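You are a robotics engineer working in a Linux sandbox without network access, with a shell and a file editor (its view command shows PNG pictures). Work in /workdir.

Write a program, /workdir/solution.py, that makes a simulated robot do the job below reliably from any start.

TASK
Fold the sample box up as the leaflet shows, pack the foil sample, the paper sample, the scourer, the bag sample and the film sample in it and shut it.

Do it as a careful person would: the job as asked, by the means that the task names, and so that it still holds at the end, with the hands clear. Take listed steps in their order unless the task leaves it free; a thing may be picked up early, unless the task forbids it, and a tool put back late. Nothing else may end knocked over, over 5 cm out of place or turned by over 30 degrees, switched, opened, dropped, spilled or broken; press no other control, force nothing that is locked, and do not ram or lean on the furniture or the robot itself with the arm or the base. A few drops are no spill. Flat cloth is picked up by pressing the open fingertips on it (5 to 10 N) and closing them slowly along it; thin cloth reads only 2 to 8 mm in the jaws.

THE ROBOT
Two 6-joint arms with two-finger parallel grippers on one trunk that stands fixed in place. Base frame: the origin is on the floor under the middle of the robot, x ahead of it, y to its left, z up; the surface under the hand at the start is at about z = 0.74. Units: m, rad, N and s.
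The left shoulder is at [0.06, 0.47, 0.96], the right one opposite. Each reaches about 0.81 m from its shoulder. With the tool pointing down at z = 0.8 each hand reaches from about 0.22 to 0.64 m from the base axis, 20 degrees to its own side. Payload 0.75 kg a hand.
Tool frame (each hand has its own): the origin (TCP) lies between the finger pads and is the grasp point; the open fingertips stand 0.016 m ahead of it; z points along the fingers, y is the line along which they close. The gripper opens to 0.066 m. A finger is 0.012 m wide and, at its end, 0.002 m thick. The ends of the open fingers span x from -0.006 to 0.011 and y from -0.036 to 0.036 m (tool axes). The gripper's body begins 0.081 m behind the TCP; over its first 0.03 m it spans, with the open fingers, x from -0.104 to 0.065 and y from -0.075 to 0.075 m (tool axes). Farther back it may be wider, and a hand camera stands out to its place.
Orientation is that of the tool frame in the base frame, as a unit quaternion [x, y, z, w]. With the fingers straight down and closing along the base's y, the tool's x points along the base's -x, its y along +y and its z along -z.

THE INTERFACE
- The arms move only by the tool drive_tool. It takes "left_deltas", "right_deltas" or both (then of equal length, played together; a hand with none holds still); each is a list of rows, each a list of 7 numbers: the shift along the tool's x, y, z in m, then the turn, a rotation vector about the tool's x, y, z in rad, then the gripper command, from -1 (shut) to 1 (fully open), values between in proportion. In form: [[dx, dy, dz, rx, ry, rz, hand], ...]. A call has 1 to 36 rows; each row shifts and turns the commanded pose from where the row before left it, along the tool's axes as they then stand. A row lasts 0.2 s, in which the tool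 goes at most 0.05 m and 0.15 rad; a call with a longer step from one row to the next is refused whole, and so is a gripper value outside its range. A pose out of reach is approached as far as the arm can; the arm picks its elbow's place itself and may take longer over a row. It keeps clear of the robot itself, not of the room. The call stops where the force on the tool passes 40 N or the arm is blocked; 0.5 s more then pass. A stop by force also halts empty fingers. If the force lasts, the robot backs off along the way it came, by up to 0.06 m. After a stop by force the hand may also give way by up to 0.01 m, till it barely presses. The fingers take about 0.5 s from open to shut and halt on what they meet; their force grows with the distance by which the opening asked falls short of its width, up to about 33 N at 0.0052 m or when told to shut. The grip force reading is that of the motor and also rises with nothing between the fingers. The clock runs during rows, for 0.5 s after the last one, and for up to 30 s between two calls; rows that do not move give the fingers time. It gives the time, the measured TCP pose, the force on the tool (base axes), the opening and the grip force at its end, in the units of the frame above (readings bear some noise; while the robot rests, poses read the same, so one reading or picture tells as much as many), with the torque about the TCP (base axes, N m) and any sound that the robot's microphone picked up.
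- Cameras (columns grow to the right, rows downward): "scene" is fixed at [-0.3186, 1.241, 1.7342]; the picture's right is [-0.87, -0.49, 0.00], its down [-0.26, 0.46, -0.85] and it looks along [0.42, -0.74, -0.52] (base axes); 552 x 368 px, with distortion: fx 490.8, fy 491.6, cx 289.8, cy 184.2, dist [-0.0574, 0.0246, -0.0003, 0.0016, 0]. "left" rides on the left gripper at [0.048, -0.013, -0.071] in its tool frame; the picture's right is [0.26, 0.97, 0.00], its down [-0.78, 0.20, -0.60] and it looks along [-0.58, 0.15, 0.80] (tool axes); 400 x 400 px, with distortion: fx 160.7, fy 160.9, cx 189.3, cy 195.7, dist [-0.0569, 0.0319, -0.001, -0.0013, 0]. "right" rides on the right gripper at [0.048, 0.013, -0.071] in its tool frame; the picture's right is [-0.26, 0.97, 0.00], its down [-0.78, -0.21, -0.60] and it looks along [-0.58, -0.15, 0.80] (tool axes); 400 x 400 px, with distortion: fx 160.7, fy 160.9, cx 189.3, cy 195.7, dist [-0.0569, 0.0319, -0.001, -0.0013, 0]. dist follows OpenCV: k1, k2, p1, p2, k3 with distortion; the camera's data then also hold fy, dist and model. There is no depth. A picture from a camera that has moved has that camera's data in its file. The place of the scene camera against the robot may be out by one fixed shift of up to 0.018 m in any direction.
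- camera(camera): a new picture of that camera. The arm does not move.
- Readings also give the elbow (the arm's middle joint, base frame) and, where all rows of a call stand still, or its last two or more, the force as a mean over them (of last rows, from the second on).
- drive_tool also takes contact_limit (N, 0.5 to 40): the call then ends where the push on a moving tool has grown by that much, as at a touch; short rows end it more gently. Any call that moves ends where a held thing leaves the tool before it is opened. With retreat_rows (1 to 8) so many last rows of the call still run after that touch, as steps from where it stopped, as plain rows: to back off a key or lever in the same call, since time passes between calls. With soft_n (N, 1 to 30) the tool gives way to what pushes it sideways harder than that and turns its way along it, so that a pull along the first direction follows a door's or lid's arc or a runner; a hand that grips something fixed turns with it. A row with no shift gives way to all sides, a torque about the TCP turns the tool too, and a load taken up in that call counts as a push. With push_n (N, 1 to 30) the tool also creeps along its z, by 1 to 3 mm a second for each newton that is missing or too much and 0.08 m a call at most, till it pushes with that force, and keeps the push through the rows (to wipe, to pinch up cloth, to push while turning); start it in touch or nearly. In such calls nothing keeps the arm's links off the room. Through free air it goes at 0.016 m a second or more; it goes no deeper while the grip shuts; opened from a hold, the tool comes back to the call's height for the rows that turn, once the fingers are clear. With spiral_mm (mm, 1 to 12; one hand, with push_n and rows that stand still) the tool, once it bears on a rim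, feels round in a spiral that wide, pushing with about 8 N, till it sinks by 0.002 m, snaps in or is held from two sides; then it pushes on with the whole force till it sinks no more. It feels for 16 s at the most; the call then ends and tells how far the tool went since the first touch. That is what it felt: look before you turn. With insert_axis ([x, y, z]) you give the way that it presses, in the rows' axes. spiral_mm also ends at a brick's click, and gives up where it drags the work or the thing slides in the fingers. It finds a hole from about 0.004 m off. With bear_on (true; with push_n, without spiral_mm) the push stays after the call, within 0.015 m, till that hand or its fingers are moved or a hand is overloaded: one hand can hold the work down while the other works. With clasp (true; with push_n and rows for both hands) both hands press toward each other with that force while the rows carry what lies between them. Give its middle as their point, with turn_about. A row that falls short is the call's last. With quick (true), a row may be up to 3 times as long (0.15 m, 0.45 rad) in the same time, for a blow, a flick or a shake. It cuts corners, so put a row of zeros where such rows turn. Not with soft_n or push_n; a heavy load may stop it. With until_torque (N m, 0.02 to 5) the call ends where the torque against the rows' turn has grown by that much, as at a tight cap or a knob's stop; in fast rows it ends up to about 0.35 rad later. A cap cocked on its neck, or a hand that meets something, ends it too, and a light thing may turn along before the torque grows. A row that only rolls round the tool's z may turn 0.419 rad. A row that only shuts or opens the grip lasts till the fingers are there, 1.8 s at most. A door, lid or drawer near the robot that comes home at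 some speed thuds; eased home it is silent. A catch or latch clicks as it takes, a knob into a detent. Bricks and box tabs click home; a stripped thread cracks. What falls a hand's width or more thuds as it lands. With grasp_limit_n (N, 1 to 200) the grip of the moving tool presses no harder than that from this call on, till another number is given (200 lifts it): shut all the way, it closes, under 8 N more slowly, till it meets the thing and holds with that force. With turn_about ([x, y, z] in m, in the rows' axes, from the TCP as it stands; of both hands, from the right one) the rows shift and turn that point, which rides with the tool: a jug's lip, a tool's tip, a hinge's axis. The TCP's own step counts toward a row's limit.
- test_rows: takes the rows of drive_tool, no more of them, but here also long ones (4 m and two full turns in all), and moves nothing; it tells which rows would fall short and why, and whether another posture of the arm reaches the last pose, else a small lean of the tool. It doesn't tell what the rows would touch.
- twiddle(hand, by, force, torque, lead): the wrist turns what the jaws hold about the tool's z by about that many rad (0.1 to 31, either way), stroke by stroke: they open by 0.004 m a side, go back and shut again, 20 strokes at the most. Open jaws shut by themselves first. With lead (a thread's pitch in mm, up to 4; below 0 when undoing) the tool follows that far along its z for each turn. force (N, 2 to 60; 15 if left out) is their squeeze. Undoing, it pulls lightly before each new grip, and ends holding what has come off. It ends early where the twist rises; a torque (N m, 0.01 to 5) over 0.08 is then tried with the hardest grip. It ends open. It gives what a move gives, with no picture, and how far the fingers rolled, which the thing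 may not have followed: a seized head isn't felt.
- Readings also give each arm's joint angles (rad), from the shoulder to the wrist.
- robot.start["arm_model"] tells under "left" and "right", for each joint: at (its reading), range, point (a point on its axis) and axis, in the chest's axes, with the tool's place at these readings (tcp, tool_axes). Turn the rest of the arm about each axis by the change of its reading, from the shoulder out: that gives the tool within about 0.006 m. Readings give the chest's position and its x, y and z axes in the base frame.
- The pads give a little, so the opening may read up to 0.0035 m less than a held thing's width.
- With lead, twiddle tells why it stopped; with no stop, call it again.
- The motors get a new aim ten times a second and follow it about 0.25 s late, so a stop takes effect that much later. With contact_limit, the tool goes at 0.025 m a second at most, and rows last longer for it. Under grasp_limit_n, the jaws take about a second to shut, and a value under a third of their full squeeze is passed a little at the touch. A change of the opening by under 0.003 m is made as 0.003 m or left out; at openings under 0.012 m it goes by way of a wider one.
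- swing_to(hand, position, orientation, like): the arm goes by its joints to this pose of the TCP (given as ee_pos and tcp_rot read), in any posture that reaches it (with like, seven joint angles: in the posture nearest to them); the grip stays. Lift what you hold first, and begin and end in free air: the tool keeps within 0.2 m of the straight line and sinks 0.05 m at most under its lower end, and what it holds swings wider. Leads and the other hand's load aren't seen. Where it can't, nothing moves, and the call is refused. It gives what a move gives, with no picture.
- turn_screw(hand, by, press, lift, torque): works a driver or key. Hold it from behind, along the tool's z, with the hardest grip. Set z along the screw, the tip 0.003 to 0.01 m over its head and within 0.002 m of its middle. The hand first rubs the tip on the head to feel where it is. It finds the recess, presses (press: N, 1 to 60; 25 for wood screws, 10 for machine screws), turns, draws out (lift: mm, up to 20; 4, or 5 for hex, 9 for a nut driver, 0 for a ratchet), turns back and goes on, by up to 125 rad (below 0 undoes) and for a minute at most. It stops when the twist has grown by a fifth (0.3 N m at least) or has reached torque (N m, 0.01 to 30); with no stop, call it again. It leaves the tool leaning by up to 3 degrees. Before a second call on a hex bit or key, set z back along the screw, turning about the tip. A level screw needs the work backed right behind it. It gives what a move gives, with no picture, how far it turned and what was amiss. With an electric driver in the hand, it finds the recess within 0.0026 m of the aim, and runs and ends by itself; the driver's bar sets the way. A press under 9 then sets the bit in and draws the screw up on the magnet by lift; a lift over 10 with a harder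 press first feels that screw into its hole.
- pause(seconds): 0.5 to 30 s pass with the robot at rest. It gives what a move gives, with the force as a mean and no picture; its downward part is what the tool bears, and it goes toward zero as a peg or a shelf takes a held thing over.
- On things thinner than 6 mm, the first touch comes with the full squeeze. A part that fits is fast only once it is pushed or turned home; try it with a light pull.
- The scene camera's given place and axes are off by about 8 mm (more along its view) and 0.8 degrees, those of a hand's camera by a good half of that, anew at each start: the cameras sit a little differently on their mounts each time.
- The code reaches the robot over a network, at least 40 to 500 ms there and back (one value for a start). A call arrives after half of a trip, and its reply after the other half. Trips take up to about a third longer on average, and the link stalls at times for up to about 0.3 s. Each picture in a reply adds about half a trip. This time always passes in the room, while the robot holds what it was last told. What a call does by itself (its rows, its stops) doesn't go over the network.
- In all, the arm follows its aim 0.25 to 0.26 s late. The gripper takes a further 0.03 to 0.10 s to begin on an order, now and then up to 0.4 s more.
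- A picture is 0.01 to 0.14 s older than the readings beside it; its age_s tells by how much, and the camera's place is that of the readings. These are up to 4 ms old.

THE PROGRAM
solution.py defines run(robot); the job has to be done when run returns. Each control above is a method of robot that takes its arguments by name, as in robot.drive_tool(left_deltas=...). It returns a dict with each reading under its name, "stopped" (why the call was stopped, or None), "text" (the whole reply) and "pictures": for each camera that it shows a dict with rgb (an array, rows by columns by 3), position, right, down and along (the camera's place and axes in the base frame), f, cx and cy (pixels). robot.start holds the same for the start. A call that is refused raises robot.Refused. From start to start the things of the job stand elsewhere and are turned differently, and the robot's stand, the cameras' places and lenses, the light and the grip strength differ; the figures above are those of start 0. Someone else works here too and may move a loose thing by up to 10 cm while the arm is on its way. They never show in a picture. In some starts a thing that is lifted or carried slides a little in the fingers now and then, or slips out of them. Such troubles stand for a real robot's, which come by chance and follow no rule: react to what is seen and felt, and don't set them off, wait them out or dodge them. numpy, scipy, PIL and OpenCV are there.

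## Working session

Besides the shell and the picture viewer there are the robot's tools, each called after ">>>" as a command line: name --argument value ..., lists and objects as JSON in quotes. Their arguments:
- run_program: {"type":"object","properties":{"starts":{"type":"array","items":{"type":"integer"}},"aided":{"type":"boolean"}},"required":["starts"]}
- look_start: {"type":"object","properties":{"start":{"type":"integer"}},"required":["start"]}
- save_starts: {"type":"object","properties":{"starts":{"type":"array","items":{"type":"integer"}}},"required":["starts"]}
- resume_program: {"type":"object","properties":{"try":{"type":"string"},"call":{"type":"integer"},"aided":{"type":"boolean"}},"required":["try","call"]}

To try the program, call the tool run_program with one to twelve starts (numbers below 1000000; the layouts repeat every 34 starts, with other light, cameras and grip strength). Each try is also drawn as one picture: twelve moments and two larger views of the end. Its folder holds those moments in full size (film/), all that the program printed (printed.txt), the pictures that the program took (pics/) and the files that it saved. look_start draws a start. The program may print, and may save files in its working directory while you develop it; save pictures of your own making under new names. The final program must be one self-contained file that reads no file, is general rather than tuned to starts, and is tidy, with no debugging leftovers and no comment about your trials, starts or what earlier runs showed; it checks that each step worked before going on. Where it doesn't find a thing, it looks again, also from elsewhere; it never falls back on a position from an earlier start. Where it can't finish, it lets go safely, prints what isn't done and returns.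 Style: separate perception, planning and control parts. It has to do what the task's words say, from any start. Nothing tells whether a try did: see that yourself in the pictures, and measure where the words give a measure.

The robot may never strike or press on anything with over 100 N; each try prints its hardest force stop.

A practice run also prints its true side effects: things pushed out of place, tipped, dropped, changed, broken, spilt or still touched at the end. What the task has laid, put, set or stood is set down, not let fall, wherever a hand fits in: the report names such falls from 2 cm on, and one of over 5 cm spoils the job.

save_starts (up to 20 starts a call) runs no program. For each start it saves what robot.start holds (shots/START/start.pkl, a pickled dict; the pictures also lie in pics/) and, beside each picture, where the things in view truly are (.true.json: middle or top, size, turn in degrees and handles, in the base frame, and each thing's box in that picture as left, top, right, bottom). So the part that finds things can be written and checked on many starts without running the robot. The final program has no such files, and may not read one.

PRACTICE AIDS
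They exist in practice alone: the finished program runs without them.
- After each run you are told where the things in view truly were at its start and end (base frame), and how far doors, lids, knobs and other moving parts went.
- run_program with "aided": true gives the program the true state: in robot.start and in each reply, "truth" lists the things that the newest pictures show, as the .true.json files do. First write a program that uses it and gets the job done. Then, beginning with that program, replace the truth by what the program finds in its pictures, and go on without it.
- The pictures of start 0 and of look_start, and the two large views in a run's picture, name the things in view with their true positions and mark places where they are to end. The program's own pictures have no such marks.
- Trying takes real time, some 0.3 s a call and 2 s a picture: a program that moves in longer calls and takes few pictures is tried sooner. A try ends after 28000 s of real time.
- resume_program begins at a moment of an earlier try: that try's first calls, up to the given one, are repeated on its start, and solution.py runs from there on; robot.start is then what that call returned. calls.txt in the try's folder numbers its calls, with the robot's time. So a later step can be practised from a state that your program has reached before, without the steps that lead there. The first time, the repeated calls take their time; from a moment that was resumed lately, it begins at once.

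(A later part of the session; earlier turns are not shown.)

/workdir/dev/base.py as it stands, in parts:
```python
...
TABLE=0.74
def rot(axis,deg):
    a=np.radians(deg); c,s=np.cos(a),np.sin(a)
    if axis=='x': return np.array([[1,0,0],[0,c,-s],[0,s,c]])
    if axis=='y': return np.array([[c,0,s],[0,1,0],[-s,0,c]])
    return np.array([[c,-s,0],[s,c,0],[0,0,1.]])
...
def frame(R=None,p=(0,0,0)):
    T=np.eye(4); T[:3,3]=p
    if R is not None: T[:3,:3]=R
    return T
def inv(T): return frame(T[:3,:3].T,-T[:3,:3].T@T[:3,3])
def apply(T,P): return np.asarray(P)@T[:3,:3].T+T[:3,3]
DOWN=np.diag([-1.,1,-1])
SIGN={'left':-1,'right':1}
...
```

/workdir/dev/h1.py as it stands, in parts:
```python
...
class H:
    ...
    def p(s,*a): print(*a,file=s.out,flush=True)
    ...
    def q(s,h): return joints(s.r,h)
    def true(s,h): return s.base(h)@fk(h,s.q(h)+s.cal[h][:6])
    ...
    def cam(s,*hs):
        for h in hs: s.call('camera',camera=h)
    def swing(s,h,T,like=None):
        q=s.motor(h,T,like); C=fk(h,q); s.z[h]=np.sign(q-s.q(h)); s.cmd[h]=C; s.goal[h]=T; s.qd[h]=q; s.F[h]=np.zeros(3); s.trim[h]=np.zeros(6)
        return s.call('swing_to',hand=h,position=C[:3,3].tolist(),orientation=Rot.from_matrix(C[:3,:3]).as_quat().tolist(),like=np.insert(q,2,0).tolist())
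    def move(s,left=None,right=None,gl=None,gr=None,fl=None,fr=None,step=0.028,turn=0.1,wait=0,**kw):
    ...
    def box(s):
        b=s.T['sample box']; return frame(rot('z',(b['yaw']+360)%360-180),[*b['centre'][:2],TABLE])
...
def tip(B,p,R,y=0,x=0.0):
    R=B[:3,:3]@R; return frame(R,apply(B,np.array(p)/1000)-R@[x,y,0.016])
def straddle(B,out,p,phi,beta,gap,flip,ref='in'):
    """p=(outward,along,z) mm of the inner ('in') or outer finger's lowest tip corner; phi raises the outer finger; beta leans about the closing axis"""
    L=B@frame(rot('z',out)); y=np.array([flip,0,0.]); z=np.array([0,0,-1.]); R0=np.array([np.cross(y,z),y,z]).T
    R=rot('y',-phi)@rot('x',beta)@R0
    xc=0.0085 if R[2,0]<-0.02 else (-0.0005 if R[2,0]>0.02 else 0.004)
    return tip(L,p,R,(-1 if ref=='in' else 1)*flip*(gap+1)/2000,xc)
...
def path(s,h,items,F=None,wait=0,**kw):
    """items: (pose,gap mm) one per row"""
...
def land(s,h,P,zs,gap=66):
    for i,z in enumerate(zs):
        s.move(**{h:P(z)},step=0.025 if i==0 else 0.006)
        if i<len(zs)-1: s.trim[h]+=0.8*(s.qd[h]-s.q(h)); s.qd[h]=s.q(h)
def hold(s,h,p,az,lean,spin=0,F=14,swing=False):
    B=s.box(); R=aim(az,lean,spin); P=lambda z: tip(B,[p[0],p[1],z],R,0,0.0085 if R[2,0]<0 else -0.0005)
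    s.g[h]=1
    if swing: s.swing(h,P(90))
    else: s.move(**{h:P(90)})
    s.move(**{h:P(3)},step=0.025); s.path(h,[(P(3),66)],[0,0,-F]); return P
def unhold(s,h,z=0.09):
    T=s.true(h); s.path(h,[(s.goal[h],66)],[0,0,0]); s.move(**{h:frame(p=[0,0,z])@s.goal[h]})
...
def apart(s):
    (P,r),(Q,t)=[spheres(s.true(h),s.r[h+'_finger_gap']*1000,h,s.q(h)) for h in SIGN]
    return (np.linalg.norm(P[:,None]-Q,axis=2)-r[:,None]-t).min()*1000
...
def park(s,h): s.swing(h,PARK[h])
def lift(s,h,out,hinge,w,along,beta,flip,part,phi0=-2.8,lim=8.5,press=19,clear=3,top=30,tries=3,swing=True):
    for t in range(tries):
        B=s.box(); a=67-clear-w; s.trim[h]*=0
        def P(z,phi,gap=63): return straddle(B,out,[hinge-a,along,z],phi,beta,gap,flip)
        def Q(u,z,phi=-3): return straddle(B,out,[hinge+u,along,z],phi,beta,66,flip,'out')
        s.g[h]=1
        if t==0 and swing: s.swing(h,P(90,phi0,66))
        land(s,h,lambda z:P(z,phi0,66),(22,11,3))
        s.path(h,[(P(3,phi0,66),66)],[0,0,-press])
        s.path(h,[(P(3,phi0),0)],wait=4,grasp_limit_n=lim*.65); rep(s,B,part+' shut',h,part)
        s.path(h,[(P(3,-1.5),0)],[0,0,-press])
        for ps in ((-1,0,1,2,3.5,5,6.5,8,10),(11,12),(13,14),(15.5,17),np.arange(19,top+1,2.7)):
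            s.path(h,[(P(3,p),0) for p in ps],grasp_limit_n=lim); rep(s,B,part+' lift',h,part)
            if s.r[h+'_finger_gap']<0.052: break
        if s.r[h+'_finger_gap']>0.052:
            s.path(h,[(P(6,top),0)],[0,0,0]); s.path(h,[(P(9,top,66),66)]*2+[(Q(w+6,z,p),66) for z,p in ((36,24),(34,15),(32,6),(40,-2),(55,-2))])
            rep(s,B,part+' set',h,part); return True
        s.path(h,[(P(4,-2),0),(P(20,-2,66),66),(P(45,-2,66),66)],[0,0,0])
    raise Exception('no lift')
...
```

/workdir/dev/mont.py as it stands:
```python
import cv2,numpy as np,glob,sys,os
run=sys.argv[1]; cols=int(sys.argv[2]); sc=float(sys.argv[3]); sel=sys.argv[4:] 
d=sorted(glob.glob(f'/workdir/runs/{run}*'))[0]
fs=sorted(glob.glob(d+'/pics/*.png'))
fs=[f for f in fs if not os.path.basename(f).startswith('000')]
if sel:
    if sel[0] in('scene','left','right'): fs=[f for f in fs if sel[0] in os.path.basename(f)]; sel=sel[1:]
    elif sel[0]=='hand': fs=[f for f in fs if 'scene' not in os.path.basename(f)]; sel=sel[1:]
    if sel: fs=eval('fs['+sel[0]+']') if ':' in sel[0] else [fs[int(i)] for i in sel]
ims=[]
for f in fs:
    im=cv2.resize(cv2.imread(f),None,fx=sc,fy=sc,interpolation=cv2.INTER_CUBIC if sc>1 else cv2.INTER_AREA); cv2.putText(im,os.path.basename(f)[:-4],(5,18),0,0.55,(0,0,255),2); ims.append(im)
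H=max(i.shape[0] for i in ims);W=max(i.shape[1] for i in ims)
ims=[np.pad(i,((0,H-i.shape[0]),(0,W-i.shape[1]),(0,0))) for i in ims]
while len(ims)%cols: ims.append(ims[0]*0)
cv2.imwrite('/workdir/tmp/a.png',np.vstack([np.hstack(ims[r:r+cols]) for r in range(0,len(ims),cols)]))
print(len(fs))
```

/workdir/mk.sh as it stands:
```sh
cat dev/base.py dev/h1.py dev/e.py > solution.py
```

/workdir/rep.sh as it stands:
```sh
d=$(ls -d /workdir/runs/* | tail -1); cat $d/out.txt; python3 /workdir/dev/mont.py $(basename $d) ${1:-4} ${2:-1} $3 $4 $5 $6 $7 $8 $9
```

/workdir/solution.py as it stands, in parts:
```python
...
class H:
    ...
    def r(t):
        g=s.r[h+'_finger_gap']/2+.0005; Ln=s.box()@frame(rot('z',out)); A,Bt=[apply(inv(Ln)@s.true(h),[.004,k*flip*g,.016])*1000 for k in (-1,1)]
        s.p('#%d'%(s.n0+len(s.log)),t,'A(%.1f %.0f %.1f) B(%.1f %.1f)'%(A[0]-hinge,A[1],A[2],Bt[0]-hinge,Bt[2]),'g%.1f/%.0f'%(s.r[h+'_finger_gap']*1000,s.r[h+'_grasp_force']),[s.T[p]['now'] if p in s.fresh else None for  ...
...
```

>>> run_program --starts '[8]' --aided true

```text
start 8: the program ran to its end; ended at 66 s after 43 calls; force stops 0; side effects: none; picture: runs/033_start8/film.png
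truly, at the start (base frame, m): sample box middle [0.435, 0.021, 0.741], turned -179.0 degrees; foil sample middle [0.352, 0.297, 0.751], turned -5.0 degrees; sample box inside top [0.435, 0.019, 0.743], turned -179.0 degrees; paper sample middle [0.37, 0.386, 0.751], turned -163.0 degrees; scourer middle [0.618, -0.522, 0.751], turned 153.0 degrees; bag sample middle [0.338, -0.469, 0.753], turned 20.0 degrees; film sample middle [0.549, -0.414, 0.753], turned 32.0 degrees; sample box lid flap middle [0.439, -0.315, 0.741], turned to 0.0 degrees (shut 90.0, open 0.0); sample box lid middle [0.437, -0.208, 0.741], turned to 0.0 degrees (shut 90.0, open 0.0); sample box left lid wing middle [0.563, -0.21, 0.741], turned to 0.0 degrees (shut 90.0, open 0.0); sample box right lid wing middle [0.311, -0.213, 0.741], turned to 0.0 degrees (shut 90.0, open 0.0); sample box right side middle [0.298, 0.019, 0.741], turned to 0.0 degrees (shut 90.0, open 0.0); sample box right front ear middle [0.297, 0.134, 0.741], turned to -0.0 degrees (shut 90.0, open 0.0); sample box back wall middle [0.436, -0.096, 0.741], turned to -0.0 degrees (shut 90.0, open 0.0); sample box front wall middle [0.433, 0.137, 0.741], turned to -0.0 degrees (shut 90.0, open 0.0); sample box right back ear middle [0.3, -0.096, 0.741], turned to 0.0 degrees (shut 90.0, open 0.0)
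truly, at the end (base frame, m): sample box middle [0.447, 0.028, 0.742], turned -176.0 degrees; foil sample middle [0.352, 0.297, 0.751], turned -5.0 degrees; sample box inside top [0.447, 0.026, 0.743], turned -176.0 degrees; paper sample middle [0.37, 0.386, 0.751], turned -163.0 degrees; scourer middle [0.618, -0.522, 0.751], turned 153.0 degrees; bag sample middle [0.338, -0.469, 0.753], turned 20.0 degrees; film sample middle [0.549, -0.414, 0.753], turned 32.0 degrees; sample box right back ear middle [0.319, -0.096, 0.744], turned to 1.3 degrees (shut 90.0, open 0.0); sample box right side middle [0.311, 0.019, 0.744], turned to 4.2 degrees (shut 90.0, open 0.0); sample box right lid wing middle [0.338, -0.212, 0.742], turned to 0.1 degrees (shut 90.0, open 0.0); sample box back wall middle [0.455, -0.088, 0.742], turned to -0.0 degrees (shut 90.0, open 0.0); sample box lid middle [0.463, -0.2, 0.741], turned to 0.0 degrees (shut 90.0, open 0.0); sample box right front ear middle [0.304, 0.133, 0.748], turned to 9.5 degrees (shut 90.0, open 0.0); sample box front wall middle [0.439, 0.145, 0.741], turned to 0.0 degrees (shut 90.0, open 0.0); sample box inner wall middle [0.435, 0.206, 0.741], turned to -0.0 degrees (shut 90.0, open 0.0); sample box lid flap middle [0.471, -0.306, 0.742], turned to 0.0 degrees (shut 90.0, open 0.0)
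truly, parts that move: sample box lid flap turns from 90 (shut) to 0 (open) degrees: 0 at the start, 0 to 0 on the way, 0 at the end; sample box lid turns from 90 (shut) to 0 (open) degrees: 0 at the start, 0 to 0 on the way, 0 at the end; sample box left lid wing turns from 90 (shut) to 0 (open) degrees: 0 at the start, 0 to 0 on the way, 0 at the end; sample box right lid wing turns from 90 (shut) to 0 (open) degrees: 0 at the start, 0 to 0.1 on the way, 0.1 at the end; sample box right side turns from 90 (shut) to 0 (open) degrees: 0 at the start, 0 to 20.5 on the way, 4.2 at the end; sample box right front ear turns from 90 (shut) to 0 (open) degrees: -0 at the start, -0 to 30.2 on the way, 9.5 at the end; sample box back wall turns from 90 (shut) to 0 (open) degrees: -0 at the start, -0 to 0.3 on the way, -0 at the end; sample box front wall turns from 90 (shut) to 0 (open) degrees: -0 at the start, -0 to -0 on the way, 0 at the end
```

```bash
cd /workdir; cat runs/033_start8/out.txt
```

```text
[0.435 0.021 0.74 ]
#8 shut A(-8.8 1 1.7) B(54.2 -1.2) g62.1/4 [0.0] [-5.  4. 16.]
#9 phi5 A(-6.2 1 2.1) B(54.1 6.0) g59.4/5 [6.7] [-13.  11.  16.]
#10 phi8 A(-5.1 2 1.9) B(54.7 8.5) g59.1/8 [9.5] [-15.  12.  17.]
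#11 phi12 A(-4.1 0 1.9) B(54.3 11.2) g58.1/5 [11.8] [-16.  13.  18.]
#12 phi16 A(-3.5 1 2.2) B(36.3 10.8) g39.7/0 [0.1] [-10.   9.  14.]
#14 set A(-4.1 11 54.8) B(62.7 53.8) g65.9/0 [0.1] [ 1. -1. -9.]
#20 shut A(-3.0 131 2.4) B(57.8 -0.2) g59.9/4 [-0.0, 0.0, 0.2] [-1. -1. 14.]
#21 phi5 A(-3.3 131 2.1) B(56.1 7.1) g58.6/4 [-0.0, 0.0, 7.5] [-6.  8. 16.]
#22 phi8 A(-3.0 132 2.1) B(55.8 9.9) g58.3/8 [-0.0, 0.0, 10.2] [-6. 10. 16.]
#23 phi12 A(-2.6 131 2.3) B(55.6 13.9) g58.3/8 [-0.0, 0.0, 13.9] [-8. 13. 18.]
#24 phi16 A(-2.3 131 2.5) B(54.8 17.9) g58.1/8 [-0.0, 0.0, 17.8] [-8. 15. 19.]
#25 phi22 A(-2.4 132 2.3) B(52.6 22.9) g57.8/7 [-0.0, 0.0, 23.2] [-7. 19. 20.]
#26 phi30 A(-1.9 132 2.0) B(50.2 29.2) g57.8/5 [-0.0, 0.0, 30.2] [-6. 22. 21.]
#28 set A(-1.3 125 58.3) B(65.5 55.7) g65.9/0 [-0.0, 0.0, 9.5] [ 10. -11.  -8.]
#35 shut A(-9.2 119 2.6) B(54.3 -0.2) g62.6/5 [0.0, 0.0] [ 0.  4. 21.]
#36 phi5 A(-9.0 117 3.4) B(52.9 7.0) g61.0/7 [5.2, 2.8] [-13.  -9.  16.]
#37 phi8 A(-9.6 119 2.5) B(51.8 8.9) g60.8/8 [7.0, 4.6] [-14.  -7.  16.]
#38 phi12 A(-9.6 119 2.8) B(51.1 12.8) g60.5/7 [9.3, 7.2] [-15.  -8.  17.]
#39 phi16 A(-9.2 117 2.9) B(50.8 16.2) g60.5/6 [11.6, 9.4] [-14.  -8.  18.]
#40 phi22 A(-9.5 118 3.6) B(49.0 21.8) g60.2/6 [14.4, 13.8] [-18.  -8.  17.]
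#41 phi30 A(-7.6 117 3.2) B(47.6 27.7) g59.4/6 [20.5, 16.4] [-20. -10.  22.]
#43 set A(6.7 106 59.1) B(73.4 56.6) g65.9/0 [4.2, 1.3] [ 9. 10. -8.]
```

```bash
cd /workdir; python3 - <<'E'
s=open('dev/h1.py').read()
i=s.index('def lift(s,h'); s=s[:i]
s+='''def state(s,t,*parts,h=None):
    b=s.T['sample box']; ab=lambda n:''.join(w[0] for w in n.split())+('d' if n=='lid' else '')
    x=''
    if h: x=' %s(%.0f %.0f %.0f) g%.0f F(%.0f %.0f %.0f) ap%.0f'%(h[0],*apply(inv(s.box())@s.true(h),[.004,0,.016])*1000,s.r[h+'_finger_gap']*1000,*s.r[h+'_ft_force'],apart(s))
    s.p('#%d %s t%.0f'%(s.n0+len(s.log),t,s.r['time']),'[%.0f %.0f %.0f %.0f/%.0f]'%(b['centre'][0]*1000,b['centre'][1]*1000,b['centre'][2]*1000-740,b['yaw']%360-180,b['tilt']),' '.join('%s=%.0f%s'%(ab(n),s.T[n]['now'],'' if n in s.fresh else '?') for n in parts if n in s.T)+x,*[l for l in s.r['text'].split('\\n') if 'sound' in l or 'heard' in l])
def drag(s,x,y,yaw,pl=(0,60),pr=(0,-210),F=10):
    B=s.box(); G_=frame(rot('z',yaw),[x,y,TABLE]); p={'left':pl,'right':pr}
    P=lambda h,B,z: tip(B,[*p[h],z],DOWN,0,.004)
    for h in SIGN: s.g[h]=1; s.swing(h,P(h,B,90))
    s.move(left=P('left',B,3),right=P('right',B,3)); s.move(fl=[0,0,-F],fr=[0,0,-F])
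    off={h:(s.true(h)-P(h,B,3))[:3,3]*[1,1,0] for h in SIGN}; W={h:frame(p=off[h])@P(h,G_,3) for h in SIGN}
    s.move(**W,step=0.012,turn=0.04); state(s,'drag')
    for i in range(2):
        e={h:(W[h]-s.true(h))[:3,3]*[1,1,0] for h in SIGN}
        if max(np.linalg.norm(v) for v in e.values())<0.004: break
        s.move(**{h:frame(p=np.clip(e[h],-.01,.01))@s.goal[h] for h in SIGN},step=0.008); state(s,'drag')
    for h in SIGN: s.goal[h]=s.true(h); s.qd[h]=s.q(h)
    s.move(fl=[0,0,0],fr=[0,0,0]); s.move(**{h:frame(p=[0,0,.09])@s.goal[h] for h in SIGN}); state(s,'drag')
def lift(s,h,out,hinge,w,along,flip,parts,lim=8,press=20,clear=3,top=42,swing=True,phi0=-2.8):
    B=s.box(); a=67-clear-w; s.trim[h]*=0
    def P(z,phi,gap=64): return straddle(B,out,[hinge-a,along,z],phi,0,gap,flip)
    def Q(u,z,phi=-3): return straddle(B,out,[hinge+u,along,z],phi,0,66,flip,'out')
    s.g[h]=1
    if swing: s.swing(h,P(90,phi0,66))
    land(s,h,lambda z:P(z,phi0,66),(22,11,3))
    s.path(h,[(P(3,phi0,66),66)],[0,0,-press])
    s.path(h,[(P(3,phi0),0)],wait=4,grasp_limit_n=lim*.65); state(s,'shut',*parts,h=h)
    for ps in ((-1,1,3,5,7.5,10,12.5,15),np.arange(18,30.1,3),np.arange(33,top+.1,3)):
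        if not len(ps): continue
        s.path(h,[(P(3,p),0) for p in ps],grasp_limit_n=lim); state(s,'phi%g'%ps[-1],*parts,h=h)
        if s.r[h+'_finger_gap']<0.045: break
    top=ps[-1] if len(ps) else top
    s.path(h,[(P(6,top),0)],[0,0,0]); s.path(h,[(P(9,top,66),66)]*2+[(Q(w+6,z,p*top/30),66) for z,p in ((44,24),(42,15),(40,6),(45,-2),(60,-2))]); state(s,'set',*parts)
'''
open('dev/h1.py','w').write(s)
E
cat > dev/e.py <<'E'
def exp(s):
    s.cam('scene')
    drag(s,0.388,0.05,0)
    park(s,'right')
    lift(s,'left',0,109,53.6,115,-1,['left side','left front ear'],top=48)
    lift(s,'left',180,109,53.6,-115,1,['right side','right front ear'],top=48)
    s.cam('scene')
E
sh mk.sh; python3 dev/dry.py 0.435 0.021 1
```

```text
Traceback (most recent call last):
  File "/workdir/dev/dry.py", line 34, in <module>
    m=Mock(); run(m); print('dry ok',round(m.t))
              ~~~^^^
  File "<string>", line 157, in run
  File "<string>", line 254, in exp
  File "<string>", line 240, in lift
  File "<string>", line 109, in swing
  File "<string>", line 99, in motor
Exception: unreachable left [0.566 0.142 0.844] None
```

```bash
cd /workdir; python3 - <<'E'
s=open('dev/h1.py').read()
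s=s.replace("s.move(**W,step=0.012,turn=0.04); state(s,'drag')","s.move(**W,step=0.012,turn=0.04); state(s,'drag')\n    if hasattr(s.robot,'minap'): s.T['sample box'].update(centre=[x,y,.741],yaw=yaw-180)")
open('dev/h1.py','w').write(s)
E
sh mk.sh; python3 dev/dry.py 0.435 0.021 1
```

```text
Traceback (most recent call last):
  File "/workdir/dev/dry.py", line 34, in <module>
    m=Mock(); run(m); print('dry ok',round(m.t))
              ~~~^^^
  File "<string>", line 157, in run
  File "<string>", line 255, in exp
  File "<string>", line 247, in lift
  File "<string>", line 174, in path
  File "<string>", line 99, in motor
Exception: unreachable left [0.505 0.169 0.774] [ 0.724  0.671  1.691 -0.874  0.484  3.028]
```

```bash
cd /workdir; sed -i "s/115,-1,\['left/115,1,['left/; s/-115,1,\['right/-115,-1,['right/" dev/e.py; sh mk.sh; python3 dev/dry.py 0.435 0.021 1
```

```text
dry ok 46
```

>>> run_program --starts '[8]' --aided true

```text
start 8: the program ran to its end; ended at 50 s after 31 calls; force stops 0; side effects: none; picture: runs/034_start8/film.png
truly, at the start (base frame, m): sample box middle [0.435, 0.021, 0.741], turned -179.0 degrees; foil sample middle [0.352, 0.297, 0.751], turned -5.0 degrees; sample box inside top [0.435, 0.019, 0.743], turned -179.0 degrees; paper sample middle [0.37, 0.386, 0.751], turned -163.0 degrees; scourer middle [0.618, -0.522, 0.751], turned 153.0 degrees; bag sample middle [0.338, -0.469, 0.753], turned 20.0 degrees; film sample middle [0.549, -0.414, 0.753], turned 32.0 degrees; sample box lid flap middle [0.439, -0.315, 0.741], turned to 0.0 degrees (shut 90.0, open 0.0); sample box lid middle [0.437, -0.208, 0.741], turned to 0.0 degrees (shut 90.0, open 0.0); sample box left lid wing middle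 [0.563, -0.21, 0.741], turned to 0.0 degrees (shut 90.0, open 0.0); sample box right lid wing middle [0.311, -0.213, 0.741], turned to 0.0 degrees (shut 90.0, open 0.0); sample box right side middle [0.298, 0.019, 0.741], turned to 0.0 degrees (shut 90.0, open 0.0); sample box right front ear middle [0.297, 0.134, 0.741], turned to -0.0 degrees (shut 90.0, open 0.0); sample box back wall middle [0.436, -0.096, 0.741], turned to -0.0 degrees (shut 90.0, open 0.0); sample box front wall middle [0.433, 0.137, 0.741], turned to -0.0 degrees (shut 90.0, open 0.0); sample box right back ear middle [0.3, -0.096, 0.741], turned to 0.0 degrees (shut 90.0, open 0.0)
truly, at the end (base frame, m): sample box middle [0.392, 0.043, 0.742], turned -177.0 degrees; foil sample middle [0.352, 0.297, 0.751], turned -5.0 degrees; sample box inside top [0.392, 0.041, 0.743], turned -177.0 degrees; paper sample middle [0.37, 0.386, 0.751], turned -163.0 degrees; scourer middle [0.618, -0.522, 0.751], turned 153.0 degrees; bag sample middle [0.338, -0.469, 0.753], turned 20.0 degrees; film sample middle [0.549, -0.414, 0.753], turned 32.0 degrees; sample box right front ear middle [0.251, 0.152, 0.742], turned to 1.0 degrees (shut 90.0, open 0.0); sample box right side middle [0.255, 0.037, 0.742], turned to 0.0 degrees (shut 90.0, open 0.0); sample box front wall middle [0.387, 0.16, 0.742], turned to -0.0 degrees (shut 90.0, open 0.0); sample box wall top middle [0.385, 0.19, 0.742], turned to 0.1 degrees (shut 90.0, open 0.0); sample box inner wall middle [0.384, 0.221, 0.742], turned to 0.0 degrees (shut 90.0, open 0.0); sample box lid flap middle [0.407, -0.292, 0.742], turned to 0.4 degrees (shut 90.0, open 0.0); sample box right back ear middle [0.261, -0.078, 0.742], turned to 0.1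 degrees (shut 90.0, open 0.0); sample box lid middle [0.402, -0.185, 0.742], turned to -0.1 degrees (shut 90.0, open 0.0); sample box back wall middle [0.397, -0.074, 0.742], turned to 0.1 degrees (shut 90.0, open 0.0)
truly, parts that move: sample box lid flap turns from 90 (shut) to 0 (open) degrees: 0 at the start, 0 to 0.4 on the way, 0.4 at the end; sample box lid turns from 90 (shut) to 0 (open) degrees: 0 at the start, -0.9 to 0 on the way, -0.1 at the end; sample box left lid wing turns from 90 (shut) to 0 (open) degrees: 0 at the start, 0 to 0.1 on the way, 0.1 at the end; sample box right lid wing turns from 90 (shut) to 0 (open) degrees: 0 at the start, 0 to 0 on the way, 0 at the end; sample box right side turns from 90 (shut) to 0 (open) degrees: 0 at the start, 0 to 0 on the way, 0 at the end; sample box right front ear turns from 90 (shut) to 0 (open) degrees: -0 at the start, -0 to 5.5 on the way, 1 at the end; sample box back wall turns from 90 (shut) to 0 (open) degrees: -0 at the start, -2.1 to 0.1 on the way, 0.1 at the end; sample box front wall turns from 90 (shut) to 0 (open) degrees: -0 at the start, -0 to 5.8 on the way, -0 at the end
```

```bash
cd /workdir; cat $(ls -d runs/* | tail -1)/out.txt
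```

```text
#6 drag t8 [399 44 1 0/0] 
#7 drag t10 [395 46 1 -1/0] 
#9 drag t12 [395 46 2 -1/0] 
#16 shut t23 [395 46 2 -1/0] ls=1 lfe=-0 l(130 115 1) g63 F(21 -14 16) ap370
#17 phi15 t26 [394 46 2 1/0] ls=13 lfe=10 l(130 113 10) g62 F(19 -12 12) ap360
#18 phi30 t28 [396 44 6 2/3] ls=27 lfe=16 l(125 115 17) g60 F(14 -10 15) ap352
#19 phi48 t30 [396 44 11 2/6] ls=45 lfe=17 l(120 115 22) g54 F(14 -7 16) ap350
STOP stopped in row 2 (left hand): the held thing left the tool; the commanded pose is now the measured one []
#21 set t35 [392 43 2 3/0] ls=18 lfe=3
STOP None ["left hand out of reach, approached as far as the arm can: row 3 (row 3: the arm would meet the robot's body; short by 0.004 m and 0.0 rad)"]
STOP None ["left hand out of reach, approached as far as the arm can: row 1 (row 1: the arm would meet the robot's body; short by 0.014 m and 0.035 rad)"]
STOP None ["left hand out of reach, approached as far as the arm can: row 1 (row 1: the arm would meet the robot's body; short by 0.014 m and 0.035 rad)"]
#27 shut t44 [392 43 2 3/0] rs=0 rfe=1 l(-132 115 5) g50 F(-3 2 6) ap330
STOP None ["left hand out of reach, approached as far as the arm can: row 1 (row 1: the arm would meet the robot's body; short by 0.014 m and 0.052 rad)"]
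#28 phi15 t45 [392 43 2 3/0] rs=0 rfe=1 l(-132 115 5) g32 F(-2 3 3) ap330
#30 set t49 [392 43 2 3/0] rs=0 rfe=1
```

```bash
cd /workdir; cat tmp/lay.py; python3 tmp/lay.py; python3 -c "
import cv2; print(cv2.imread('/workdir/tmp/a.png').shape)"
```

```text
import sys,json,pickle; sys.path.insert(0,'dev')
from base import *
HALF=np.array([(43,203.9),(46,206.9),(72,206.9),(75,204.7),(104,203.5),(106.8,145.2),(152.7,145.6),(162,126.4),(164.4,85.3),(164.3,-85),(162,-127.4),(152.6,-147.1),(109.8,-146.7),(103.5,-149.7),(120.2,-156),(132.7,-168.6),(144.5,-187.1),(152,-203.1),(152,-288.4),(105.2,-307.9),(100,-316.3),(88.1,-360.9)])/1000
OUT=np.vstack([HALF,HALF[::-1]*[-1,1]])
ims=[]
S=220
for n in range(34):
    st=pickle.load(open(f'shots/{n}/start.pkl','rb')); c=st['pictures']['scene']; C=inv(cam_frame(c))
    X,Y=np.meshgrid(np.arange(0.85,0.05,-1/S),np.arange(0.6,-0.7,-1/S),indexing='ij')
    uv=project(c,apply(C,np.dstack([X,Y,X*0+0.74]))).astype(np.float32)
    im=cv2.remap(c['rgb'],uv[...,0],uv[...,1],cv2.INTER_LINEAR)[...,::-1].copy()
    px=lambda P:np.round(np.c_[(0.6-P[:,1])*S,(0.85-P[:,0])*S]).astype(np.int32)
    T={t['name']:t for t in json.load(open(f'shots/{n}/pics/000_scene.true.json'))['things']}
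    for k in ('left','right'):
        for t in json.load(open(f'shots/{n}/pics/000_{k}.true.json'))['things']: T.setdefault(t['name'],t)
    b=T['sample box']; R=rot('z',b['yaw']+180)[:2,:2]
    cv2.polylines(im,[px(OUT@R.T+b['centre'][:2])],True,(0,0,255),1)
    cv2.polylines(im,[px(OUT+[0.395,b['centre'][1]])],True,(255,255,0),1)
    for k in ('foil sample','paper sample','scourer','bag sample','film sample'):
        if k in T:
            t=T[k]; R=rot('z',t['yaw'])[:2,:2]; cv2.polylines(im,[px(np.array([[1,1],[1,-1],[-1,-1],[-1,1]])*t['size'][:2]/2@R.T+t['centre'][:2])],True,(0,255,255),1)
    cv2.putText(im,str(n),(3,15),0,0.5,(255,255,255),2); ims.append(im)
    print(n,b['centre'][:2],(b['yaw']+360)%360-180,end=' | ')
ims+= [ims[0]*0]*2
cv2.imwrite('tmp/a.png',np.vstack([np.hstack(ims[r:r+6]) for r in range(0,36,6)]))
0 [0.411, 0.006] 24.0 | 1 [0.373, 0.047] 14.0 | 2 [0.392, 0.086] -17.0 | 3 [0.34, -0.067] -8.0 | 4 [0.425, 0.038] 10.0 | 5 [0.42, 0.037] -8.0 | 6 [0.42, -0.022] -9.0 | 7 [0.383, 0.061] -13.0 | 8 [0.435, 0.021] 1.0 | 9 [0.411, 0.014] -30.0 | 10 [0.441, 0.032] 4.0 | 11 [0.398, 0.075] -5.0 | 12 [0.381, 0.021] -2.0 | 13 [0.394, 0.005] -29.0 | 14 [0.349, -0.032] 19.0 | 15 [0.39, -0.017] 8.0 | 16 [0.402, 0.037] -10.0 | 17 [0.409, 0.051] 3.0 | 18 [0.4, 0.028] 8.0 | 19 [0.33, 0.053] -7.0 | 20 [0.405, 0.01] -3.0 | 21 [0.377, 0.08] -12.0 | 22 [0.37, 0.008] -2.0 | 23 [0.456, 0.043] -17.0 | 24 [0.418, 0.033] -34.0 | 25 [0.354, -0.045] 4.0 | 26 [0.401, 0.017] -1.0 | 27 [0.424, -0.045] -5.0 | 28 [0.464, 0.006] 6.0 | 29 [0.396, 0.052] -19.0 | 30 [0.402, 0.035] 2.0 | 31 [0.391, 0.066] 14.0 | 32 [0.448, 0.053] -5.0 | 33 [0.447, 0.021] 7.0 | (1056, 1716, 3)
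```

View /workdir/tmp/a.png

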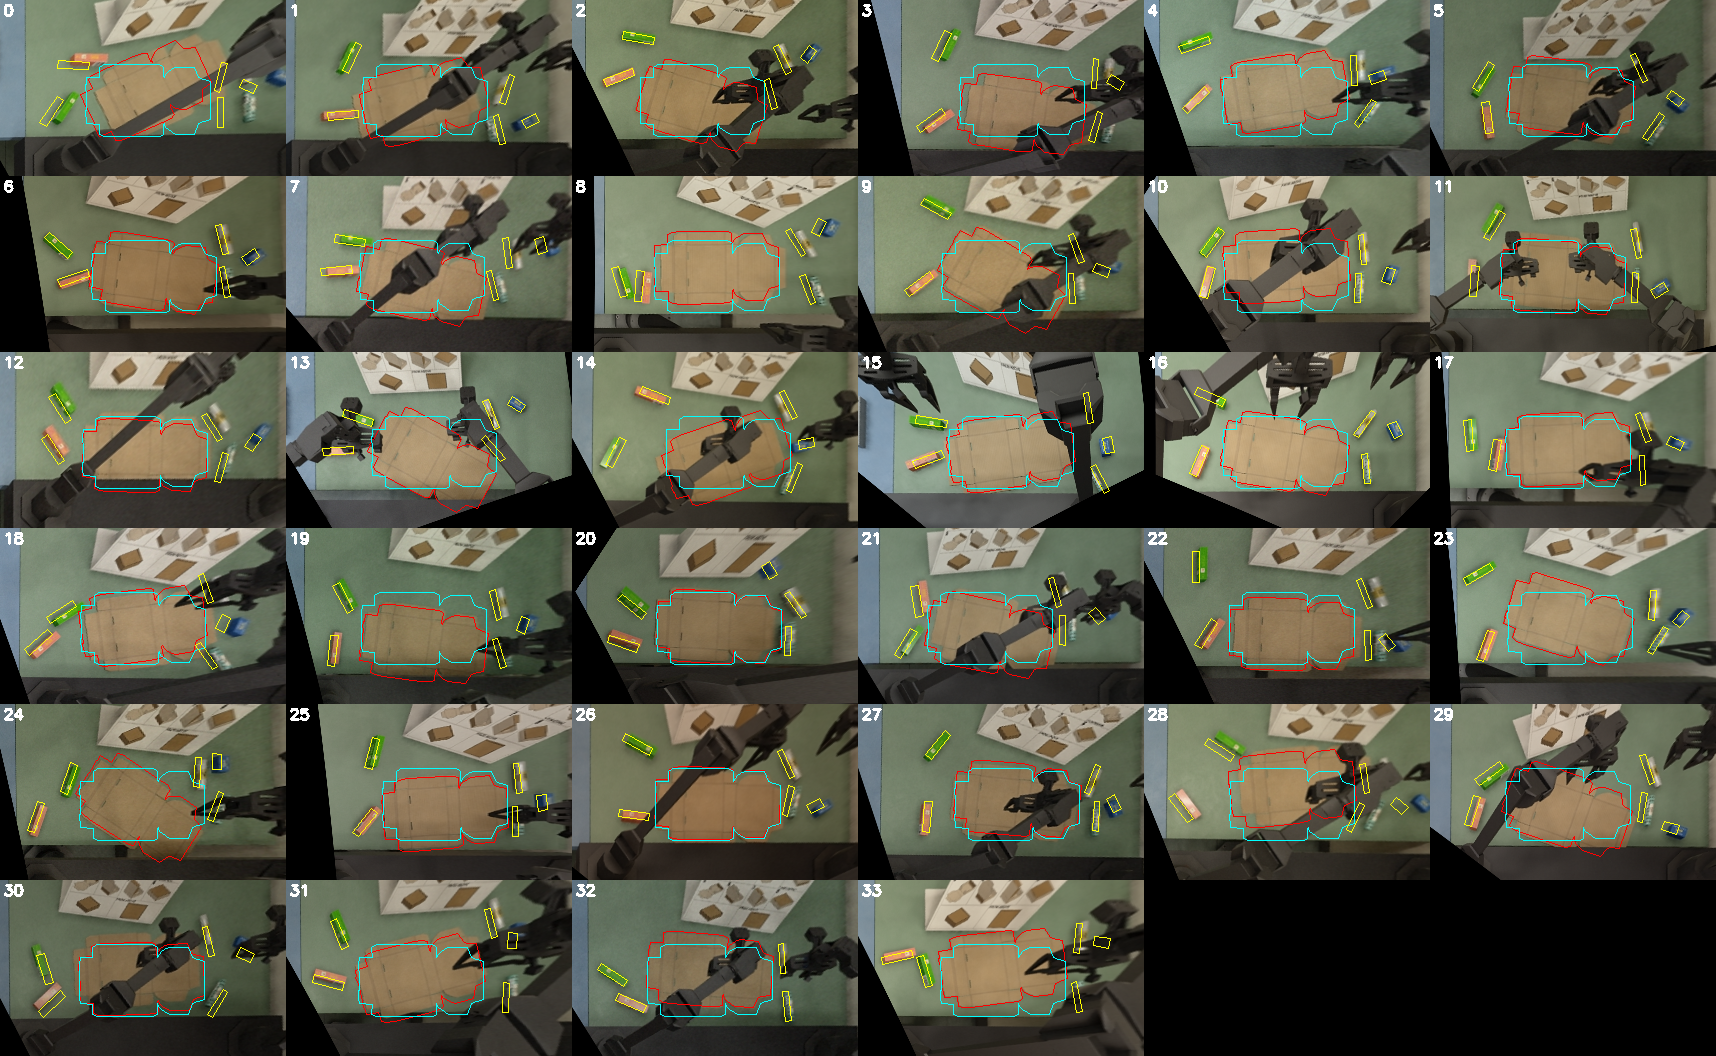

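```bash
cd /workdir; python3 - <<'E'
s=open('dev/h1.py').read()
old=s[s.index("    s.path(h,[(P(6,top),0)],[0,0,0])"):]
new='''    s.path(h,[(P(4,top),66)]*2+[(P(20,top),66)],[0,0,0]); s.move(**{h:P(75,0)}); state(s,'set',*parts)
def sweep(s,h,out,hinge,w,along,beta,flip,parts,phi=-5,pre=5,end=(-38,13),swing=False):
    B=s.box(); th=np.radians(s.T[parts[0]]['now']); s.trim[h]*=0; s.g[h]=1; k=w/55.4
    def Q(u,z,phi=phi): return straddle(B,out,[hinge+u,along,z],phi,beta,66,flip,'out')
    r=lambda t: state(s,t,*parts,h=h)
    z0=max(w*np.sin(th)-13,3+66*np.sin(np.radians(max(phi,0))))
    if swing: s.swing(h,Q(w+8,80))
    else: s.move(**{h:Q(w+8,70)})
    land(s,h,lambda z:Q(w+8,z),(30,z0)); r('down')
    s.move(**{h:Q(w*np.cos(th)-pre,z0)},step=0.008); r('touch')
    s.move(**{h:[Q(w*np.cos(t)-pre,max(z0,min(w*np.sin(t)-13,30*k))) for t in np.radians([25,35,45,60]) if t>th]},step=0.008); r('60')
    s.move(**{h:[Q(0,32*k),Q(-20*k,37*k),Q(-31*k,29*k)]},step=0.015); r('140')
    s.move(**{h:Q(end[0]*k,end[1]*k)},step=0.01); r('end'); s.cam('scene')
    s.move(**{h:[Q(-22*k,42*k),Q(8,44*k),Q(14,85)]},step=0.025); r('off')
'''
s=s.replace(old,new)
open('dev/h1.py','w').write(s)
E
cat > dev/e.py <<'E'
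def exp(s):
    s.cam('scene')
    drag(s,0.365,0.03,0)
    park(s,'right')
    lift(s,'left',0,109,53.6,115,1,['left side','left front ear'],top=48)
    hold(s,'right',(-40,-55),90,24,swing=True,F=16)
    sweep(s,'left',0,109,55.4,60,-24,1,['left side','left front ear'])
    unhold(s,'right'); s.cam('scene','left','right'); state(s,'done','left side')
E
sh mk.sh; python3 dev/dry.py 0.435 0.021 1; cat tmp/dry/out.txt | tail -8
```

```text
dry ok 49
#20 set t30 [365 30 1 0/0] ls=0 lfe=0
#26 down t38 [365 30 1 0/0] ls=0 lfe=0 l(142 52 12) g66 F(1 -1 -0) ap127
#27 touch t40 [365 30 1 0/0] ls=0 lfe=0 l(132 49 33) g66 F(1 -1 -0) ap113
#28 60 t42 [365 30 1 0/0] ls=0 lfe=0 l(103 50 58) g66 F(1 -1 -0) ap92
#29 140 t44 [365 30 1 0/0] ls=0 lfe=0 l(48 50 54) g66 F(1 -1 -0) ap60
#30 end t45 [365 30 1 0/0] ls=0 lfe=0 l(36 54 18) g66 F(1 -1 -0) ap50
#32 off t47 [365 30 1 0/0] ls=0 lfe=0 l(97 52 116) g66 F(1 -1 -0) ap91
#37 done t49 [365 30 1 0/0] ls=0
```

>>> run_program --starts '[8]' --aided true

```text
start 8: the program ran to its end; ended at 59 s after 39 calls; force stops 0; side effects: none; picture: runs/035_start8/film.png
truly, at the start (base frame, m): sample box middle [0.435, 0.021, 0.741], turned -179.0 degrees; foil sample middle [0.352, 0.297, 0.751], turned -5.0 degrees; sample box inside top [0.435, 0.019, 0.743], turned -179.0 degrees; paper sample middle [0.37, 0.386, 0.751], turned -163.0 degrees; scourer middle [0.618, -0.522, 0.751], turned 153.0 degrees; bag sample middle [0.338, -0.469, 0.753], turned 20.0 degrees; film sample middle [0.549, -0.414, 0.753], turned 32.0 degrees; sample box lid flap middle [0.439, -0.315, 0.741], turned to 0.0 degrees (shut 90.0, open 0.0); sample box lid middle [0.437, -0.208, 0.741], turned to 0.0 degrees (shut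 90.0, open 0.0); sample box left lid wing middle [0.563, -0.21, 0.741], turned to 0.0 degrees (shut 90.0, open 0.0); sample box right lid wing middle [0.311, -0.213, 0.741], turned to 0.0 degrees (shut 90.0, open 0.0); sample box right side middle [0.298, 0.019, 0.741], turned to 0.0 degrees (shut 90.0, open 0.0); sample box right front ear middle [0.297, 0.134, 0.741], turned to -0.0 degrees (shut 90.0, open 0.0); sample box back wall middle [0.436, -0.096, 0.741], turned to -0.0 degrees (shut 90.0, open 0.0); sample box front wall middle [0.433, 0.137, 0.741], turned to -0.0 degrees (shut 90.0, open 0.0); sample box right back ear middle [0.3, -0.096, 0.741], turned to 0.0 degrees (shut 90.0, open 0.0)
truly, at the end (base frame, m): sample box middle [0.363, 0.037, 0.742], turned 179.0 degrees; foil sample middle [0.352, 0.297, 0.751], turned -5.0 degrees; sample box inside top [0.363, 0.036, 0.743], turned 179.0 degrees; paper sample middle [0.37, 0.386, 0.751], turned -163.0 degrees; scourer middle [0.618, -0.522, 0.751], turned 153.0 degrees; bag sample middle [0.338, -0.469, 0.753], turned 20.0 degrees; film sample middle [0.549, -0.414, 0.753], turned 32.0 degrees; sample box left side middle [0.481, 0.036, 0.768], turned to 71.0 degrees (shut 90.0, open 0.0); sample box left front ear middle [0.481, 0.151, 0.768], turned to 2.0 degrees (shut 90.0, open 0.0); sample box back wall middle [0.361, -0.079, 0.741], turned to -0.0 degrees (shut 90.0, open 0.0); sample box right side middle [0.226, 0.039, 0.742], turned to 0.0 degrees (shut 90.0, open 0.0); sample box front wall middle [0.365, 0.154, 0.742], turned to 0.0 degrees (shut 90.0, open 0.0); sample box right back ear middle [0.225, -0.076, 0.742], turned to 1.2 degrees (shut 90.0, open 0.0); sample box wall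 top middle [0.365, 0.185, 0.742], turned to 0.1 degrees (shut 90.0, open 0.0); sample box left back ear middle [0.48, -0.079, 0.767], turned to -1.2 degrees (shut 90.0, open 0.0); sample box inner wall middle [0.365, 0.215, 0.742], turned to -0.0 degrees (shut 90.0, open 0.0)
truly, parts that move: sample box lid flap turns from 90 (shut) to 0 (open) degrees: 0 at the start, -0.1 to 0 on the way, -0.1 at the end; sample box lid turns from 90 (shut) to 0 (open) degrees: 0 at the start, -1 to 0 on the way, 0 at the end; sample box left lid wing turns from 90 (shut) to 0 (open) degrees: 0 at the start, 0 to 0 on the way, 0 at the end; sample box right lid wing turns from 90 (shut) to 0 (open) degrees: 0 at the start, 0 to 0 on the way, 0 at the end; sample box right side turns from 90 (shut) to 0 (open) degrees: 0 at the start, 0 to 0 on the way, 0 at the end; sample box right front ear turns from 90 (shut) to 0 (open) degrees: -0 at the start, -0 to 6.4 on the way, 0.8 at the end; sample box back wall turns from 90 (shut) to 0 (open) degrees: -0 at the start, -0.1 to 1.5 on the way, -0 at the end; sample box front wall turns from 90 (shut) to 0 (open) degrees: -0 at the start, -0 to 6.8 on the way, 0 at the end
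```

```bash
cd /workdir; sh rep.sh 3 1
```

```text
#6 drag t8 [379 29 1 0/0] 
#7 drag t10 [376 29 1 0/0] 
#8 drag t11 [373 30 1 0/0] 
#10 drag t14 [373 30 2 0/0] 
#17 shut t25 [373 30 2 0/0] ls=0 lfe=0 l(132 115 1) g62 F(19 -16 13) ap354
#18 phi15 t28 [372 30 2 1/0] ls=12 lfe=9 l(130 115 10) g62 F(19 -12 12) ap341
#19 phi30 t30 [373 28 5 2/3] ls=26 lfe=15 l(126 116 17) g60 F(13 -9 15) ap332
#20 phi48 t32 [373 29 12 2/7] ls=44 lfe=18 l(120 117 22) g54 F(12 -4 18) ap331
#22 set t36 [365 35 2 -2/0] ls=17 lfe=2
#28 down t46 [365 33 1 -2/0] ls=17 lfe=2 l(139 56 8) g66 F(-4 2 5) ap126
#29 touch t47 [365 33 1 -2/0] ls=20 lfe=2 l(127 57 9) g66 F(25 -14 -8) ap117
#30 60 t50 [362 35 1 -1/0] ls=51 lfe=2 l(110 58 34) g66 F(25 -11 -8) ap99
#31 140 t52 [362 34 2 -1/0] ls=118 lfe=2 l(59 58 39) g66 F(20 -7 -4) ap65
#32 end t53 [362 34 1 -1/0] ls=135 lfe=-1 l(54 54 29) g66 F(10 -1 12) ap55
#34 off t55 [362 34 1 0/0] ls=71 lfe=2 l(93 50 89) g66 F(-4 1 -9) ap79
#39 done t58 [363 37 2 -1/0] ls=71
5
```

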